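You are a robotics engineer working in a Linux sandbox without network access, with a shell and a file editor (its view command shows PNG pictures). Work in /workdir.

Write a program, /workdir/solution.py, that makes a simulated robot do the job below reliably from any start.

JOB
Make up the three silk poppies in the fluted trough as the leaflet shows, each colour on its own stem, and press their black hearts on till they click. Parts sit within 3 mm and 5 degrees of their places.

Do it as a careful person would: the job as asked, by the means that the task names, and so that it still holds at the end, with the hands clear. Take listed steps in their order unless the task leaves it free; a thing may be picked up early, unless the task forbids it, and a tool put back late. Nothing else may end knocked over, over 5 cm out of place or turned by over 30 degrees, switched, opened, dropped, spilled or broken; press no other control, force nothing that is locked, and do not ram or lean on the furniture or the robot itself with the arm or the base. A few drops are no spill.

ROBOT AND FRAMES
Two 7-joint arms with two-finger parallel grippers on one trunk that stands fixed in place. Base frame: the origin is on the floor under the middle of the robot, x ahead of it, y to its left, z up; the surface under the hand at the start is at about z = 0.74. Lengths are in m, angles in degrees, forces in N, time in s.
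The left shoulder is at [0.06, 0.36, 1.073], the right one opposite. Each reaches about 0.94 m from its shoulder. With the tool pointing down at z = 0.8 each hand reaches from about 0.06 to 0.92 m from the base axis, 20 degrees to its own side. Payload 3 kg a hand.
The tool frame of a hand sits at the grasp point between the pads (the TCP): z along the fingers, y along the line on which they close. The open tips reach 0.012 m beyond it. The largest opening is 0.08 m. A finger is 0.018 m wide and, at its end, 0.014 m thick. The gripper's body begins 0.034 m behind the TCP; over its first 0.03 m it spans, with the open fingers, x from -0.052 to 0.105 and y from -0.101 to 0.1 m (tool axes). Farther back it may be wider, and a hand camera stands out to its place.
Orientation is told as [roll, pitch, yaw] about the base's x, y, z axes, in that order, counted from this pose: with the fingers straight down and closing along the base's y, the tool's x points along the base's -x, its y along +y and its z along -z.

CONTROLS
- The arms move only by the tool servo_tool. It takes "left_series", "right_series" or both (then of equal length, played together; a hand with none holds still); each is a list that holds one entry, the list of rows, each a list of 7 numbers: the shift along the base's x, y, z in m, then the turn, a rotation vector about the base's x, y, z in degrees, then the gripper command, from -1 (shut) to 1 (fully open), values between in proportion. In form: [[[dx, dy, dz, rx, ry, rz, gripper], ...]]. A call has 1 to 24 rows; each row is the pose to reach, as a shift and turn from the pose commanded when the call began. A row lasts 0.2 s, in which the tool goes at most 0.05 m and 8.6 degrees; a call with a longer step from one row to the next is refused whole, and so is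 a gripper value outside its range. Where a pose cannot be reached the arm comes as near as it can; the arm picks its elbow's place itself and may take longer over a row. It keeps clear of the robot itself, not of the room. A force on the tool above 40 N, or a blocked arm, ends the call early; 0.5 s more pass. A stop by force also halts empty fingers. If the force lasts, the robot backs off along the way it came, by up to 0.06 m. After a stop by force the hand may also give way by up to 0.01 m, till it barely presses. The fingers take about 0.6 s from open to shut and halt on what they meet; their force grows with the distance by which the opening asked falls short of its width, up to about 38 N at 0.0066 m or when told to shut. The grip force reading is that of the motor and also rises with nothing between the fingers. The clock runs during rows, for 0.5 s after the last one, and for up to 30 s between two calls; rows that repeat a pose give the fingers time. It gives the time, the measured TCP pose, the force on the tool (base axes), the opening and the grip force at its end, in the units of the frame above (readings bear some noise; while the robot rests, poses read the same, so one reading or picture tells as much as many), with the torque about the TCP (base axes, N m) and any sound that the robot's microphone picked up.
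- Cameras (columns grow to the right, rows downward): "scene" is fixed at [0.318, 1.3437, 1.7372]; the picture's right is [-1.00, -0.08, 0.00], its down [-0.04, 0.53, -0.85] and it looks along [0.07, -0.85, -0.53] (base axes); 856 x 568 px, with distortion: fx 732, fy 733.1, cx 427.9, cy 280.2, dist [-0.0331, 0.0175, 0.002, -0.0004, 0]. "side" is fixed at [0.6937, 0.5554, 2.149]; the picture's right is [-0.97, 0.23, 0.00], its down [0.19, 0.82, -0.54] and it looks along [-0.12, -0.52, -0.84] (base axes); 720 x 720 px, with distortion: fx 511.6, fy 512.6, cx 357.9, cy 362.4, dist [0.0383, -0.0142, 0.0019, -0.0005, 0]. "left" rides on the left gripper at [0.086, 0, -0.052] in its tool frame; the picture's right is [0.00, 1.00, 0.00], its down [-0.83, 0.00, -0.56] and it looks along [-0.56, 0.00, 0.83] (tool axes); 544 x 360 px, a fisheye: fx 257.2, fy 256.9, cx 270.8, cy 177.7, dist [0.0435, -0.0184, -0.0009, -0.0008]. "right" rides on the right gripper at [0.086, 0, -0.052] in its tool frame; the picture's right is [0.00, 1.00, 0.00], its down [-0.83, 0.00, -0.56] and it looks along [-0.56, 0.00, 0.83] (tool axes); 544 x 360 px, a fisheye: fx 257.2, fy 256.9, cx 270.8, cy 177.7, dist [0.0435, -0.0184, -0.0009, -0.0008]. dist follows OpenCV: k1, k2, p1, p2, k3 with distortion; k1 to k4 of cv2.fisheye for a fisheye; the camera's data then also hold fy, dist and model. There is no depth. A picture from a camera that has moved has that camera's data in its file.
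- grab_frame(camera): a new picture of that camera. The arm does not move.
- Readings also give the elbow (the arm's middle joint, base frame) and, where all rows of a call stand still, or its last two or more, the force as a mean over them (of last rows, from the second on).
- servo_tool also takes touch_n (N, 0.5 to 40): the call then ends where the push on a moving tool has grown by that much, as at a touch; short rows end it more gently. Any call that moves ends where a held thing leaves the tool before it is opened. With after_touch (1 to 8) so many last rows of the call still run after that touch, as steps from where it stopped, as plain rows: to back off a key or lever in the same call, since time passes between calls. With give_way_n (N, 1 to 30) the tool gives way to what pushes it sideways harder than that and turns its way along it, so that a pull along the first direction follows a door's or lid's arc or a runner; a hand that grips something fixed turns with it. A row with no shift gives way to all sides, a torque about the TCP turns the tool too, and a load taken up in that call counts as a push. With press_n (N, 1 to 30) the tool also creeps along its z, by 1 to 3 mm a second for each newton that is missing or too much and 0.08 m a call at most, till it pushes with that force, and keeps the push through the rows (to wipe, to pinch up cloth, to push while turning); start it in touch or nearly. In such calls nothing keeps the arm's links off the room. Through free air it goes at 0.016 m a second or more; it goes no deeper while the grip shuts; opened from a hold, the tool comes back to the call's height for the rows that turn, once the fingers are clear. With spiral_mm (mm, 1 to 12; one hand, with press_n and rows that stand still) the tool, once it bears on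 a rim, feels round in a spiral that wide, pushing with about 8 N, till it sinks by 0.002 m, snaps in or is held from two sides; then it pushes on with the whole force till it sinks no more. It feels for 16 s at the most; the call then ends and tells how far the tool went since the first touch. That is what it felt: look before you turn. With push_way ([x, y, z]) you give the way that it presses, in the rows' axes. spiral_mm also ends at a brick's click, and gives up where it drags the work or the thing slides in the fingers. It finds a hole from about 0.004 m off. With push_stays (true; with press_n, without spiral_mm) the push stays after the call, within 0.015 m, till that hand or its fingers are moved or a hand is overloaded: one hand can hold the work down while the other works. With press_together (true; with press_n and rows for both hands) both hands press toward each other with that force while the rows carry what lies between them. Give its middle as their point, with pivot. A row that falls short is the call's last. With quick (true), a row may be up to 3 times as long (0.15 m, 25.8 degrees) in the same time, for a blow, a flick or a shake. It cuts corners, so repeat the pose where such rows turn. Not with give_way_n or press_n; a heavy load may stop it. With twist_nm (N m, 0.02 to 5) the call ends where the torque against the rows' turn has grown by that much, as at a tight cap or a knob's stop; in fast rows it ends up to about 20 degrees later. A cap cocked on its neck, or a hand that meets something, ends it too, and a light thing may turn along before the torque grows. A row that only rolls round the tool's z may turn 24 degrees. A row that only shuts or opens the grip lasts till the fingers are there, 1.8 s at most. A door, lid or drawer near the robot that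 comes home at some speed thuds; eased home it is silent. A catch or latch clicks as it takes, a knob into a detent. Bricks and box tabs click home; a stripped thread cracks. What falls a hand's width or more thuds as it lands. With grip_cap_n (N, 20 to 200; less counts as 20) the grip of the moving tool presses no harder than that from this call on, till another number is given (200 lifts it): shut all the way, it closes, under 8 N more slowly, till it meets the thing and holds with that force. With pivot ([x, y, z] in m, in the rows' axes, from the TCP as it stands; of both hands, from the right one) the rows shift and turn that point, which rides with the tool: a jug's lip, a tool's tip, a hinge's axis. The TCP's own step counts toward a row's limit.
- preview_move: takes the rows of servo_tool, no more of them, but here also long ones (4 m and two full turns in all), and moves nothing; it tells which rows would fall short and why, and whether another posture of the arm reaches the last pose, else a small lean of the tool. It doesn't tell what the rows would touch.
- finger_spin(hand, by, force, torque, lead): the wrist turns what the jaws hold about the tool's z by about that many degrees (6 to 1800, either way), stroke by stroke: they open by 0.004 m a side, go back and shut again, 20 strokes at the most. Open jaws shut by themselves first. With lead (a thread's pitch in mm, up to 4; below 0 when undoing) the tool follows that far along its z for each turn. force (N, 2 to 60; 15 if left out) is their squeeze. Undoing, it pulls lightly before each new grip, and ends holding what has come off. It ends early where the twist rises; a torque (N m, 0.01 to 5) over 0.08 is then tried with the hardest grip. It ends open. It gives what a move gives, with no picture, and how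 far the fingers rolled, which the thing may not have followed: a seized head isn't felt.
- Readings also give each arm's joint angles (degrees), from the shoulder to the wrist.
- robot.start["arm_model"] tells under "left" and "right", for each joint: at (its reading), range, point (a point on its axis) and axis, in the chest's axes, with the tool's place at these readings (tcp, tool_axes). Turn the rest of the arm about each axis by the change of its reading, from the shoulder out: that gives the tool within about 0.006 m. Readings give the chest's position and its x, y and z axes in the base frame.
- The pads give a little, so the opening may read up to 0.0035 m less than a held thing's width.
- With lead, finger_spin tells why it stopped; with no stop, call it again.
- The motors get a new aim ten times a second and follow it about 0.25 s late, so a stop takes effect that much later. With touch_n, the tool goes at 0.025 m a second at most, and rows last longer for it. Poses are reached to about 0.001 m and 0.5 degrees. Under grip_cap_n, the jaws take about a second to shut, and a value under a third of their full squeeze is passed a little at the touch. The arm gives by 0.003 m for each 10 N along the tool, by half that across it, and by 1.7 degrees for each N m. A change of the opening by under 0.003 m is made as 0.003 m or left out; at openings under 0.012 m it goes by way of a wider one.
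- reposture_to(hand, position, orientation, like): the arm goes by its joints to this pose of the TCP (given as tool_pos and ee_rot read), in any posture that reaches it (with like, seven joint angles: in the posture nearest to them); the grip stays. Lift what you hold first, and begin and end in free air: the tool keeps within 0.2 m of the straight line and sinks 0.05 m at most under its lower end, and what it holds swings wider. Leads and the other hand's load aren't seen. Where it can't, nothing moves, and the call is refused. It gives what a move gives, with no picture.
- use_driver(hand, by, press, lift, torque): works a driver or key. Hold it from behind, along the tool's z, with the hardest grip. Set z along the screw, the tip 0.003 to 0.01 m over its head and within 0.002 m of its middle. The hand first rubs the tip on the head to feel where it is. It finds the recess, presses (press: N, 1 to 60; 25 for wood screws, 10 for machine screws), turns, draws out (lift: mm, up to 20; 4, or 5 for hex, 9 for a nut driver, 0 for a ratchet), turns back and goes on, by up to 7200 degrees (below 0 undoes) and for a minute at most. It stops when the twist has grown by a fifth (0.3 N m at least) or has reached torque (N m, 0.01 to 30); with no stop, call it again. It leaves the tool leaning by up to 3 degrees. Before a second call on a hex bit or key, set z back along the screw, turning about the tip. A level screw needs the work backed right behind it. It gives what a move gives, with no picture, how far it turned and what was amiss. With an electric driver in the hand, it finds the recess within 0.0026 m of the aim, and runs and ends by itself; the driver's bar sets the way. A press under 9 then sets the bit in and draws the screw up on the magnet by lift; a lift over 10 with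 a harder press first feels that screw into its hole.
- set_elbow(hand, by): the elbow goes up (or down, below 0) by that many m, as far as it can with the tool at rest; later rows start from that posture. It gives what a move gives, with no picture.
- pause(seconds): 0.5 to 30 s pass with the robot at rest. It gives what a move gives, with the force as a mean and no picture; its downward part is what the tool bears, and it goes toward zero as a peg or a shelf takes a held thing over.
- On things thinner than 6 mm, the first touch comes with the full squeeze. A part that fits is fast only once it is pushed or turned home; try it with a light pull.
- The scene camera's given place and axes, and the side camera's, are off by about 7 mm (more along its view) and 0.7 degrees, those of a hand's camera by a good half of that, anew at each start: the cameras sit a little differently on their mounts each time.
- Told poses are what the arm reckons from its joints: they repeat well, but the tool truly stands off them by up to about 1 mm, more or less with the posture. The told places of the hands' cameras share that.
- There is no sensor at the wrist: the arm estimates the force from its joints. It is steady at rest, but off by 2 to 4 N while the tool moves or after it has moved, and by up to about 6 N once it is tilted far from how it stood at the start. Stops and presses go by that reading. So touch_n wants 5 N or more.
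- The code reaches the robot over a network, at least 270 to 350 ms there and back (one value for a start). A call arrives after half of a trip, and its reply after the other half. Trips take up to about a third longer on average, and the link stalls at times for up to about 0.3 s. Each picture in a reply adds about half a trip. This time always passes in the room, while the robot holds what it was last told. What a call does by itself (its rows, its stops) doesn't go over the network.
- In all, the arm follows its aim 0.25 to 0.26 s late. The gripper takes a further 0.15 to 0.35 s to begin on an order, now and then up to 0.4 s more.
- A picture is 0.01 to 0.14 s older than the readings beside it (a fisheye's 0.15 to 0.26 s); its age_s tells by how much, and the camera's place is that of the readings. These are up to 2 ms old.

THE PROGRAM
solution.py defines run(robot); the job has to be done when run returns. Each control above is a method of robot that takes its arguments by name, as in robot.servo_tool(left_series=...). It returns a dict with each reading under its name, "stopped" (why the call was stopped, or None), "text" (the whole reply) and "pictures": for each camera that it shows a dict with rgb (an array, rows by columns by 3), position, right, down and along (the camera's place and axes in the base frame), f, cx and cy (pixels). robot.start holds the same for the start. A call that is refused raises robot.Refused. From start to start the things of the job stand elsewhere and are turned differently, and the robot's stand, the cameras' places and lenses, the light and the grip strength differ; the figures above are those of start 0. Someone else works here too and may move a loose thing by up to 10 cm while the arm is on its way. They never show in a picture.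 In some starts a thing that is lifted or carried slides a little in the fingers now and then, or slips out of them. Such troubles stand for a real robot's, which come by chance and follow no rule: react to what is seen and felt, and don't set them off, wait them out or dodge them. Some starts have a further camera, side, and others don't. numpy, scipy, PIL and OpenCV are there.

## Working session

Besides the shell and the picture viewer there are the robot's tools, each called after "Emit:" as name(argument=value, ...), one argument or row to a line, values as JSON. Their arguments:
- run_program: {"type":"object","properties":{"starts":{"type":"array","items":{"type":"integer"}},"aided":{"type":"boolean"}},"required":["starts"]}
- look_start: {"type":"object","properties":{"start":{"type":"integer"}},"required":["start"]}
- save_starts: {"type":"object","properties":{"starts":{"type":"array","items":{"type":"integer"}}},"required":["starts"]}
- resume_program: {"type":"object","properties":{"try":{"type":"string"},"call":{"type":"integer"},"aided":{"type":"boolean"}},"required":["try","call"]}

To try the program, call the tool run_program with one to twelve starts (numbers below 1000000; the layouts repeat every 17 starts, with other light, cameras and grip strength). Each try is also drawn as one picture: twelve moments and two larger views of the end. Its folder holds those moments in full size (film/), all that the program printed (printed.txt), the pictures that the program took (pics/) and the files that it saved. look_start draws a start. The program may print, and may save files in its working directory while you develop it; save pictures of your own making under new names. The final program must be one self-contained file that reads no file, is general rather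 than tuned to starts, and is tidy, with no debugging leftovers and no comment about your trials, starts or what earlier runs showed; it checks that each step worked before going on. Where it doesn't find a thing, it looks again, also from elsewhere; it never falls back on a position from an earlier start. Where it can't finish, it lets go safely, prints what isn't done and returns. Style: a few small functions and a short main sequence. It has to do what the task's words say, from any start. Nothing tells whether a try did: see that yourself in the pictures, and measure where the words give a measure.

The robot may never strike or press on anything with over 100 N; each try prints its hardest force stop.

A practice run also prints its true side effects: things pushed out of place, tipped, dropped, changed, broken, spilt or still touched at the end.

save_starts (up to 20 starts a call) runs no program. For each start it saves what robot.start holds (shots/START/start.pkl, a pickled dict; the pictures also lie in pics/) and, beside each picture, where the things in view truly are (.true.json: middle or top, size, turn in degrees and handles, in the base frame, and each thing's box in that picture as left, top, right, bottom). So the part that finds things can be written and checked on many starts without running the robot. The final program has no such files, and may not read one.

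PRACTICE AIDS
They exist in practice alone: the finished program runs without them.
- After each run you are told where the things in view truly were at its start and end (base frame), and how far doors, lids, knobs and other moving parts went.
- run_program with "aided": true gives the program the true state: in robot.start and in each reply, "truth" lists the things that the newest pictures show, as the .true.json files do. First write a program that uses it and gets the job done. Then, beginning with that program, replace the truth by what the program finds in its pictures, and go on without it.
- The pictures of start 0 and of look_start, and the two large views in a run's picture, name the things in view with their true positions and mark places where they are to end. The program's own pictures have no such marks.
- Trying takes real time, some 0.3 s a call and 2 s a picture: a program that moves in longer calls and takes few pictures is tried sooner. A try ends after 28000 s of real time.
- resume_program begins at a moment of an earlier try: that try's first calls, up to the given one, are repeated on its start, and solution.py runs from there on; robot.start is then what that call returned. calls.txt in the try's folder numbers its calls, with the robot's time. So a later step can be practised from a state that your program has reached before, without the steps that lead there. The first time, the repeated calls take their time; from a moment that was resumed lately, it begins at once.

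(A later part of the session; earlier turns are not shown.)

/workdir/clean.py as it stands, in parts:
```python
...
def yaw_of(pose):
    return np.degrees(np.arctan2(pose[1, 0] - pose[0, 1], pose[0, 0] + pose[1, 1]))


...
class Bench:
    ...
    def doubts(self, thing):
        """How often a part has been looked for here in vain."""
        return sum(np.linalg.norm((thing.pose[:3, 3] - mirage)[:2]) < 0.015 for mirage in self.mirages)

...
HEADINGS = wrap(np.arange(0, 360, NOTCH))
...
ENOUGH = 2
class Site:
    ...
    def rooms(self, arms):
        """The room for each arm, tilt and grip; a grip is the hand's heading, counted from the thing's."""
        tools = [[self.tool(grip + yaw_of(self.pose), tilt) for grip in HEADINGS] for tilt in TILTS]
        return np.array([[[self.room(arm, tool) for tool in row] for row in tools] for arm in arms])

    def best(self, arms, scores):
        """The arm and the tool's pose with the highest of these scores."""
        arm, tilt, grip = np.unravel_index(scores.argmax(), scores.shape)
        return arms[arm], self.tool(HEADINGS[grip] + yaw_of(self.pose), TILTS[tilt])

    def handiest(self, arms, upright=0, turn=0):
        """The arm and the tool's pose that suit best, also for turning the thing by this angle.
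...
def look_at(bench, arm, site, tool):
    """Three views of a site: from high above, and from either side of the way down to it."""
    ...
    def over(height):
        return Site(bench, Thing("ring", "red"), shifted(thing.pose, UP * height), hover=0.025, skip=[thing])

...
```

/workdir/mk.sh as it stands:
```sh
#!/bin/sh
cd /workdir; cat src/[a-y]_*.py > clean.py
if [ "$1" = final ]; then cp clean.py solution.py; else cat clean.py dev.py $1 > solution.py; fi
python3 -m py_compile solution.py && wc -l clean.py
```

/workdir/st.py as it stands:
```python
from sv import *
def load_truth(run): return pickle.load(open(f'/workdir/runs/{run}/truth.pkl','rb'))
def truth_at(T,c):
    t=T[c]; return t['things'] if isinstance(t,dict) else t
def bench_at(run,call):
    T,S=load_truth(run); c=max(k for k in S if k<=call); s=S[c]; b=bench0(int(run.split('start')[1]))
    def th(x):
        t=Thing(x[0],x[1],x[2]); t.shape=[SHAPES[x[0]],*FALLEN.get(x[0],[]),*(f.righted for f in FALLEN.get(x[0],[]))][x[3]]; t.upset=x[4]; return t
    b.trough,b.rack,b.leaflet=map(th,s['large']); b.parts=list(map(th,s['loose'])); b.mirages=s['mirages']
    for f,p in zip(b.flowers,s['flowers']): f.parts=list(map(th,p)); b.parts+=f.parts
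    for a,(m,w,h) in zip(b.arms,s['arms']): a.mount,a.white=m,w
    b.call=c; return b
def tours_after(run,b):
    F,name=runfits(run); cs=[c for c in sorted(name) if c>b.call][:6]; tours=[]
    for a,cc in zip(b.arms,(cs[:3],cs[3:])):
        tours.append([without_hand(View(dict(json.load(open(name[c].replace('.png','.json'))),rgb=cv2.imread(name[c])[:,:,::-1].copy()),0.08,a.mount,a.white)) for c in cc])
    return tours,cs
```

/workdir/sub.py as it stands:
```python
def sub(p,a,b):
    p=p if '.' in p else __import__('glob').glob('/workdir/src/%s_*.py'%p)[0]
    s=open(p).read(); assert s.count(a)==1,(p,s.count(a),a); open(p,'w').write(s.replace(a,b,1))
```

```bash
cd /workdir && cat src/j_job.py dev.py
```

```text
# ---------------------------------------------------------------- the job

LEAN, ASKEW = 0.0025, {"leaves": 2, "ring": 3, "cup": 4.2}  # what is let pass


def lift_clear(bench):
    """Frees the hands after a mishap and lifts them a little."""
    for arm in bench.arms:
        if arm.held and not arm.grips(arm.held):
            arm.held.upset, arm.held = True, None
        if not arm.held and arm.gap == 0:
            arm.go(gap=arm.read("finger_gap") + 0.014)
        if arm.pose[2, 3] < 1:
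            away = UP if abs(tilt_of(arm.pose)) < 42 or arm.held else -arm.pose[:3, 2]
            arm.go(arm.within(shifted(arm.pose, away * 0.05)), step=0.015)


def persist(bench, name, action, *arguments, attempts=9):
    """Tries an action till it works, looking the bench over again after each mishap; tells whether it did."""
    for attempt in range(attempts):
        try:
            if bench.mishap:
                lift_clear(bench)
                survey(bench, (0.04, 0, -0.04)[attempt % 3])
            bench.mishap = False
            action(bench, *arguments)
            return True
        except (Trouble, bench.robot.Refused) as trouble:
            bench.mishap = True
            print(f"{name}: {trouble}")
    print(f"Not done: {name}.")
    return False


def next_parts(bench, flower, step):
    """The things from which the flower's next part is to be taken. What has fallen over is seen to first."""
    things = [] if bench.holder() else bench.in_sight(*flower.needs(step))
    for thing in things:
        if thing.upset:
            examine(bench, thing)
        if thing.upset:
            if choose_righting(bench, flower, thing)[0] > 2 * ENOUGH:
                pick_fallen(bench, flower, thing)
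            return [thing]
    return things or [bench.holder().held]


def carry(bench, flower, step):
    """Takes the flower's next part one leg of its way: to its place, or to where it can be gripped better."""
    things = next_parts(bench, flower, step)
    goal, found = ways(bench, flower, things[0])
    if not bench.holder():
        if goal:
            make_room(bench, lambda: [goal_site(bench, flower, things[0]).rooms(bench.arms).max()], found[0][2].max())
        pick(bench, things, found)
    arm = bench.holder()
    part = arm.held
    if put(bench, arm, [way for way in found if not (arm.doubt and way[0] is goal)] or found) is goal:
        flower.arm, part.shape, part.upset = arm, SHAPES[part.kind], False
        flower.parts.append(part)


def mount(bench, flower, step):
    """Brings a part to its place, and looks whether it has stayed there."""
    for _ in range(7):
        if not flower.has(step):
            carry(bench, flower, step)
    if not flower.has(step):
        raise Trouble("no grip will do")
    if not check_seat(bench, flower, flower.parts[-1]):
        flower.parts.pop().upset = True
        raise Trouble("it has not stayed in its place")


def align(bench, flower):
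    """Turns the part that went on last the way that the leaflet shows. Leaves lie too low for the hand, but turn with the stem."""
    part = flower.parts[-1]
    for _ in range(6):
        turn = find_turn(bench, flower, part)
        if abs(turn) <= ASKEW[part.kind]:
            return
        turn_part(bench, site_on(bench, flower, flower.parts[0] if part.kind == "leaves" else part), np.clip(turn, -30, 30))
    raise Trouble(f"the {part} will not stay turned")


def assemble(bench):
    """Follows the leaflet's steps. A part can still creep round on its stem, so it is turned just before the next goes on."""
    for step, flower in itertools.product(STEPS, bench.flowers):
        if flower.parts and flower.parts[-1].kind in ASKEW:
            persist(bench, f"turning the {flower.parts[-1].kind} of the {flower}", align, flower, attempts=2)
        if not persist(bench, f"the {step} of the {flower}", mount, flower, step):
            print("Not done: the steps that come after it.")
            return False
    return True


def finish(bench, flower):
    """Presses the heart on. The stem has play in its hole and the leaves on the stem, so after that the poppy may have
    to be drawn upright, and its leaves pushed back round; where a push falls short, the next goes farther."""
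    turn, farther = 0, 0
    for _ in range(12):
        lean = find_lean(bench, flower)
        upright = np.linalg.norm(lean) < LEAN
        if not (flower.clicked and upright):
            press_heart(bench, flower, lean * (not upright))
        elif abs(wanted := find_turn(bench, flower, flower.parts[1])) > ASKEW["leaves"] + 1:
            turn, farther = wanted, farther + 0.7 * np.clip(wanted * np.sign(turn), -9, 9)
            push_leaves(bench, flower, turn, np.clip(farther, -12, 15))
        else:
            return
    raise Trouble("it is not quite straight" if flower.clicked else "its heart has not clicked")


def slide_home(bench):
    """Slides the trough back to where it stood."""
    for _ in range(4):
        if bench.home is not None and np.linalg.norm(shift := (bench.home - bench.trough.pose)[:3, 3]) > 0.012:
            slide(bench, shift)


def withdraw(bench):
    """Leaves nothing in the hands and takes them clear."""
    lift_clear(bench)
    if arm := bench.holder():
        put(bench, arm, ways_aside(bench, arm.held))
    for arm in bench.arms:
        travel(bench, arm, rest_pose(arm))


def run(robot):
    bench = Bench(robot)
    if persist(bench, "looking over the bench", survey) and assemble(bench):
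        persist(bench, "sliding the trough back", slide_home, attempts=3)
        for flower in 2 * bench.flowers:
            persist(bench, f"finishing the {flower}", finish, flower, attempts=3)
    persist(bench, "taking the hands clear", withdraw)


# ======== DEV TAIL (not in the final file)
import pickle, time, traceback, builtins
_LOG = open('log.txt', 'w'); _FITS = []; _TRUTH = {}; _STATES = {}; _S = dict(call=0, robot=None, t=0, pecks=[], bench=None)
def log(*a):
    _LOG.write('[%d %.0fs] ' % (_S['call'], _S['t']) + ' '.join(str(x) for x in a) + '\n'); _LOG.flush()
def print(*a):
    log('PRINT', *a); builtins.print('[%d]' % _S['call'], *[str(x)[:150] for x in a])
def _r(x, k=1): return np.round(np.asarray(x, float), k).tolist()
def _p(pose): return '%s y%.1f l%.1f' % (_r(pose[:3, 3] * 1000), yaw_of(pose), np.degrees(np.arccos(np.clip(pose[2, 2], -1, 1))))
class _Robot:
    def __init__(s, r): s.r = r; s.start = r.start; s.Refused = r.Refused
    def __getattr__(s, name):
        def f(**k):
            if time.time() - _S['t0'] > 3900: raise RuntimeError('dev watchdog')
            _S['call'] += 1; rep = getattr(s.r, name)(**k); _S['t'] = rep.get('time', _S['t'])
            for p in rep.get('pictures', {}).values(): p['call'] = _S['call']
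            if name == 'grab_frame' and rep.get('truth'): _TRUTH[_S['call']] = rep['truth']
            heard = [l for l in rep['text'].split('\n') if 'heard' in l]
            if rep.get('stopped') or heard: log('   !', rep.get('stopped'), heard, rep.get('left_ft_force'), rep.get('right_ft_force'))
            if name == 'set_elbow': log('   elbow', k['hand'])
            return rep
        return f
_fit = fit
def _att(t):
    al = [SHAPES[t.kind], *FALLEN.get(t.kind, []), *(f.righted for f in FALLEN.get(t.kind, []))]
    return al.index(t.shape)
def fit(views, thing, pose, spread, *a):
    out, share = _fit(views, thing, pose, spread, *a)
    caller = traceback.extract_stack(limit=5); names = [c.name for c in caller]
    if 'sightings' not in names:
        vs = []
        for v in views:
            d = {k: x for k, x in v.__dict__.items() if k not in ('rgb', 'tints', 'clear', 'picture')}
            d['picture'] = {k: x for k, x in v.picture.items() if k != 'rgb'}; d['clear'] = cv2.imencode('.png', v.clear)[1]; vs.append(d)
        _FITS.append(dict(call=_S['call'], who=[n for n in names[:-1] if n[0] != '<' and n != 'best_fit'][-1], views=vs, kind=thing.kind, att=_att(thing), colour=thing.colour, pose=pose, spread=spread, out=out, share=share, args=a))
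    return out, share
def _wrap(name, before=None, after=None):
    f = globals()[name]
    def g(*a, **k):
        st = before(*a, **k) if before else None
        out = f(*a, **k)
        if after: after(st, out, *a, **k)
        return out
    g.__name__ = name; globals()[name] = g
def _hands(b): return ' '.join('%s h%.0f t%.0f' % (a.side, heading_of(a.pose), tilt_of(a.pose)) for a in b.arms if a.pose[0, 3] > 0.6)
def _lev(arm): return tool_frame((0, 0, 0), 0, tilt_of(arm.pose)) @ arm.grip
def _lp(P): return '%s rot%s' % (_r(P[:3, 3] * 1000), _r(Rotation.from_matrix(P[:3, :3]).as_euler('zyx', degrees=True)[::-1]))
def _state(b):
    th = lambda t: (t.kind, t.colour, None if t.pose is None else t.pose.copy(), _att(t), t.upset)
    return dict(large=[th(t) for t in (b.trough, b.rack, b.leaflet)], loose=[th(t) for t in b.loose], flowers=[[th(t) for t in f.parts] for f in b.flowers],
                mirages=list(b.mirages), chest=_r(b.robot.start['chest position'], 4), arms=[(a.mount, a.white, a.held and b.loose.index(a.held)) for a in b.arms])
_wrap('survey', lambda b, *a: _STATES.update({_S['call']: _state(b)}), lambda st, out, b, *a: log('SURVEY trough', _p(b.trough.pose), '|', '; '.join('%s %s' % (t, None if t.pose is None else _p(t.pose) + (' A%d' % _att(t) if t.upset else '')) for t in b.loose)))
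_wrap('locate', lambda v, t, *a, **k: t.pose.copy(), lambda st, out, v, t, *a, **k: log('  locate', t, len(v), _p(out), 'd', _r((out - st)[:3, 3] * 1000), 'share %.2f' % max(f['share'] for f in _FITS[-5:] if f['kind'] == t.kind and f['call'] == _S['call'])))
_wrap('feel_grip', lambda arm, *a, **k: _lev(arm), lambda st, out, arm, v, *a, **k: log('  grip', arm.held, len(v), _lp(_lev(arm)), 'd', _r((_lev(arm) - st)[:3, 3] * 1000), 'share %.2f gap %.1f sag %.1f' % (out or 0, 1000 * arm.read('finger_gap'), 1000 * arm.sag)))
def _ch(name):
    def after(st, out, *a):
        if 'make_room' not in [c.name for c in traceback.extract_stack(limit=6)]:
            log(name, out[1].thing, out[2].side, _p(out[1].pose), 'h%.0f t%.0f room %.0f score %.1f' % (heading_of(out[3]), tilt_of(out[3]), out[1].room(out[2], out[3]), out[0]))
    return after
_wrap('choose_grip', None, _ch('PICK')); _wrap('choose_righting', None, _ch('RIGHT'))
_wrap('examine', None, lambda st, out, b, t: (log(' EXAMINE', t, _p(t.pose), [x.shape for x in attitudes(t)].index(t.shape)), _S['pecks'].append('E%d' % [x.shape for x in attitudes(t)].index(t.shape))))
_wrap('slide', lambda b, sh: (log('SLIDE', _r(1000 * sh), (lambda r, a, t: (r, a and a.side, a and (heading_of(t), tilt_of(t))))(*choose_trough_grip(b, sh))), _S['pecks'].append('SLIDE')), None)
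_wrap('choose_drop', None, lambda st, out, arm, *a: log(' DROP', _p(out[1]), 'h%.0f t%.0f room %.0f' % (heading_of(T := out[1] @ np.linalg.inv(arm.grip)), tilt_of(T), out[0].room(arm, T))))
def _pk(st, out, arm, tool, *a):
    n = _S.pop('lags', 0); d = tuple(_r(a[1][n - 1])) if out else None
    log('  PECK', arm.held, d); _S['pecks'].append(arm.held.kind[:2] + ('' if d == (0, 0) else 'X' if d is None else '(%g,%g)' % d))
_wrap('peck', lambda *a: _S.pop('lags', 0), _pk)
_lag = Arm.lag
def _l(s): x = _lag(s); _S['lags'] = _S.get('lags', 0) + 1; log('   lag %.1f F' % (x * 1000), s.read('ft_force').tolist()); return x
Arm.lag = _l
_wrap('check_seat', None, lambda st, out, b, f, part: log('  SEAT', part, 'dz %.1f' % (1000 * (_FITS[-1]['out'][2, 3] - f.seat(part.kind))), 'share %.2f' % max(x['share'] for x in _FITS[-5:] if x['call'] == _S['call']), out, 'yaw err %.1f' % wrap(yaw_of(part.pose) - b.leaflet_yaw(part), part.shape.spin or 1)))
_wrap('turn_part', None, lambda st, out, b, site, angle: (log('  TWIST', site.thing, _r(angle), _hands(b)), _S['pecks'].append('T%d' % angle)))
_wrap('press_heart', None, lambda st, out, b, f, lean: (log('  PRESS', f.clicked, _r(1000 * lean), _hands(b)), _S['pecks'].append('CLICK' if f.clicked else 'NOCLICK')))
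_wrap('find_lean', None, lambda st, out, b, f: (log('  LEAN', f, d := _r(1000 * out[:2])), _S['pecks'].append('L%.0f' % np.hypot(*d))))
_wrap('push_leaves', None, lambda st, out, b, f, turn, more: (log('  PUSH', f, _r(turn), _r(more)), _S['pecks'].append('P%d' % turn)))
_wrap('set_down', None, lambda st, out, *a: _S['pecks'].append('_'))
def _judge(r):
    r.grab_frame(camera='scene'); last = _TRUTH[max(_TRUTH)]; last = last['things'] if isinstance(last, dict) else last
    tr = [t for t in last if 'trough' in t['name']][0]; out = []
    for stem, colour, along in FLOWERS:
        hole = place(frame(tr['centre'], tr['yaw']), (along, 0, 0)); s = colour[0] + ':'
        for name, turn, spin in (('leaf', 25, 180), ('ring', 0, 72), ('cup', 36, 72)):
            on = [t for t in last if name in t['name'] and t['centre'][2] > 0.8 and np.hypot(*(t['centre'] - hole)[:2]) < 0.012]
            s += '%+d' % wrap(on[0]['yaw'] - tr['yaw'] - turn, spin) if on else '?'
        out.append(s + (' d%.0f' % (1000 * np.hypot(*(on[0]['centre'] - hole)[:2])) if on else ''))
    builtins.print('JUDGE', *out)
_run = run
def run(robot):
    t0 = _S['t0'] = time.time()
    try:
        _run(r := _Robot(robot))
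        if _TRUTH: _judge(r)
    except Exception: builtins.print(traceback.format_exc()[-1500:]); log(traceback.format_exc())
    finally:
        pickle.dump(_FITS, open('fits.pkl', 'wb')); pickle.dump((_TRUTH, _STATES), open('truth.pkl', 'wb')); builtins.print('calls', _S['call'], 'sim', _S['t'], 'real %.0f' % (time.time() - t0), ' '.join(_S['pecks']))
```

```bash
cd /workdir && cp -r src bak/src_ctx11a && python3 - <<'E'
from sub import sub
sub('h', '''    """Looks from close by how a part lies that may have fallen over."""
''', '''    """Looks from close by how a part lies that may have fallen over; each time from another side, and less fussily."""
''')
sub('h', '''    bench.mirages.append(thing.pose[:3, 3])
    arm, tool = site.handiest(bench.arms)
    views = look_at(bench, arm, site, tool)
''', '''    doubts, rooms = bench.doubts(thing), site.rooms(bench.arms)
    bench.mirages.append(thing.pose[:3, 3])
    bias = 1 + 0.8 * bool(doubts) * np.cos(np.radians(HEADINGS + yaw_of(site.pose) - 120 * doubts))
    arm, tool = site.best(bench.arms, np.where(rooms > ENOUGH, rooms * bias, rooms - 99))
    views = look_at(bench, arm, site, tool)
''')
sub('h', '''    if score < 0.8:
''', '''    if score < max(0.75 - 0.15 * doubts, 0.4):
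''')
E
cat x6.py; cat sub.py; cat lg.sh; cat tr.py; cat t28.py; ls runs | tail -30
```

```text
_arrive = Arm.arrive; _D = dict(rng=None, todo=None)
def _arr(s, *stops, **k):
    if _D['rng'] is None:
        _D['rng'] = np.random.default_rng(int(abs(s.robot.start['right_tool_pos'][0] * 1e4 + s.robot.start['left_tool_pos'][1] * 1e6)))
        _D['todo'] = {k: int(_D['rng'].integers(0, 3)) for k in STEPS}; _D['todo']['stem'] = -1
    names = [c.name for c in traceback.extract_stack(limit=8)]
    if s.held and not s.held.upset and 'aim' in names and 'steer' in names and np.linalg.norm((stops[-1] - s.pose)[:2, 3]) > 0.11:
        kind = s.held.kind.split()[-1]
        if _D['todo'][kind] == 0:
            _D['todo'][kind] = -1; poses = s.path(stops, 0.035); at = poses[int(len(poses) * _D['rng'].uniform(0.2, 0.85))]
            s.go(*poses[:[p is at for p in poses].index(True) + 1]); s.go(gap=s.read('finger_gap') + 0.006); s.go(gap=0)
            log('LETGO', s.held, _p(s.pose)); _S['pecks'].append('<%s>' % kind)
            raise Trouble('let go')
        _D['todo'][kind] -= 1
    return _arrive(s, *stops, **k)
Arm.arrive = _arr
_fin = finish
def finish(*a): pass
def assemble(bench):
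    dead = []
    for step, flower in itertools.product(STEPS, bench.flowers):
        if flower not in dead and not persist(bench, f"{step} {flower.colour}", mount, flower, step, attempts=7):
            dead.append(flower); _S['pecks'].append('DEAD')
    return True
_print = print
def print(*a):
    log('PRINT', *a)
    if 'let go' not in a[0]: builtins.print('[%d]' % _S['call'], str(a[0])[:80].replace('the ', ''))
def sub(p,a,b):
    p=p if '.' in p else __import__('glob').glob('/workdir/src/%s_*.py'%p)[0]
    s=open(p).read(); assert s.count(a)==1,(p,s.count(a),a); open(p,'w').write(s.replace(a,b,1))
#!/bin/sh
# lg.sh RUN from to
awk -F'[[ ]' -v a=$2 -v b=$3 '$2+0>=a && $2+0<=b' runs/$1/log.txt | sed 's/green //; s/the commanded pose now.*//' | cut -c1-${4:-150}
import sys,pickle
T,S=pickle.load(open(f'/workdir/runs/{sys.argv[1]}/truth.pkl','rb')); a,b=map(int,sys.argv[2:4]); keys=sys.argv[4].split(','); zmin=float(sys.argv[5]) if len(sys.argv)>5 else 0
last=None
for c in sorted(T):
    if a<=c<=b:
        t=T[c]; t=t['things'] if isinstance(t,dict) else t
        s=' '.join('%s(%d,%d,%d y%d t%d)'%(x['name'].replace('wide petal ','').replace('small petal ','').replace('flower ','')[:4],*[round(1000*v) for v in x['centre']],x['yaw'],x['tilt']) for x in t if any(k in x['name'] for k in keys) and x['centre'][2]>zmin)
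        if s!=last: print(c,s)
        last=s
# t28.py RUN CALL: re-run examine's classification at that call, draw
from st import *
def exam(run,call,F=None):
    F=F or runfits(run)[0]; fs=[f for f in F if f['call']==call and f['who']=='lay_over']; f=fs[0]; views=f['get'](); th=Thing(f['kind'],f['colour'],f['pose']); res=[]
    seen={}
    for g in fs: seen[g['att']]=g
    for k,g in seen.items():
        m=attitudes(th)[k]; res.append((k,search(views,m,[g['out']],grid(0,1))[1],g['share'],g['out'],m))
    return views,res
if __name__=='__main__':
    ims=[]
    for run,call in zip(sys.argv[1::2],sys.argv[2::2]):
        views,res=exam(run,int(call)); print(run,call,[(k,round(a,2),round(b,2),np.round(1000*p[:2,3]).tolist()) for k,a,b,p,m in res])
        k,a,b,p,m=max(res,key=lambda r:r[1]+r[2])
        ims+=[show(v,m.shape,p,m.colour,int(os.environ.get('SZ',260))) for v in views]
    sheet(ims,6,'v/o.png')
040_start333
040_start335
040_start338
040_start339
041_start340
041_start342
041_start343
041_start344
041_start345
041_start346
041_start347
041_start348
041_start349
041_start350
041_start353
041_start354
042_start342
043_start353
044_start358
044_start359
044_start360
044_start361
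044_start363
044_start364
044_start365
044_start366
044_start368
044_start369
045_start358
046_start358
```

```bash
cd /workdir && ./mk.sh
```

```text
1546 clean.py
```

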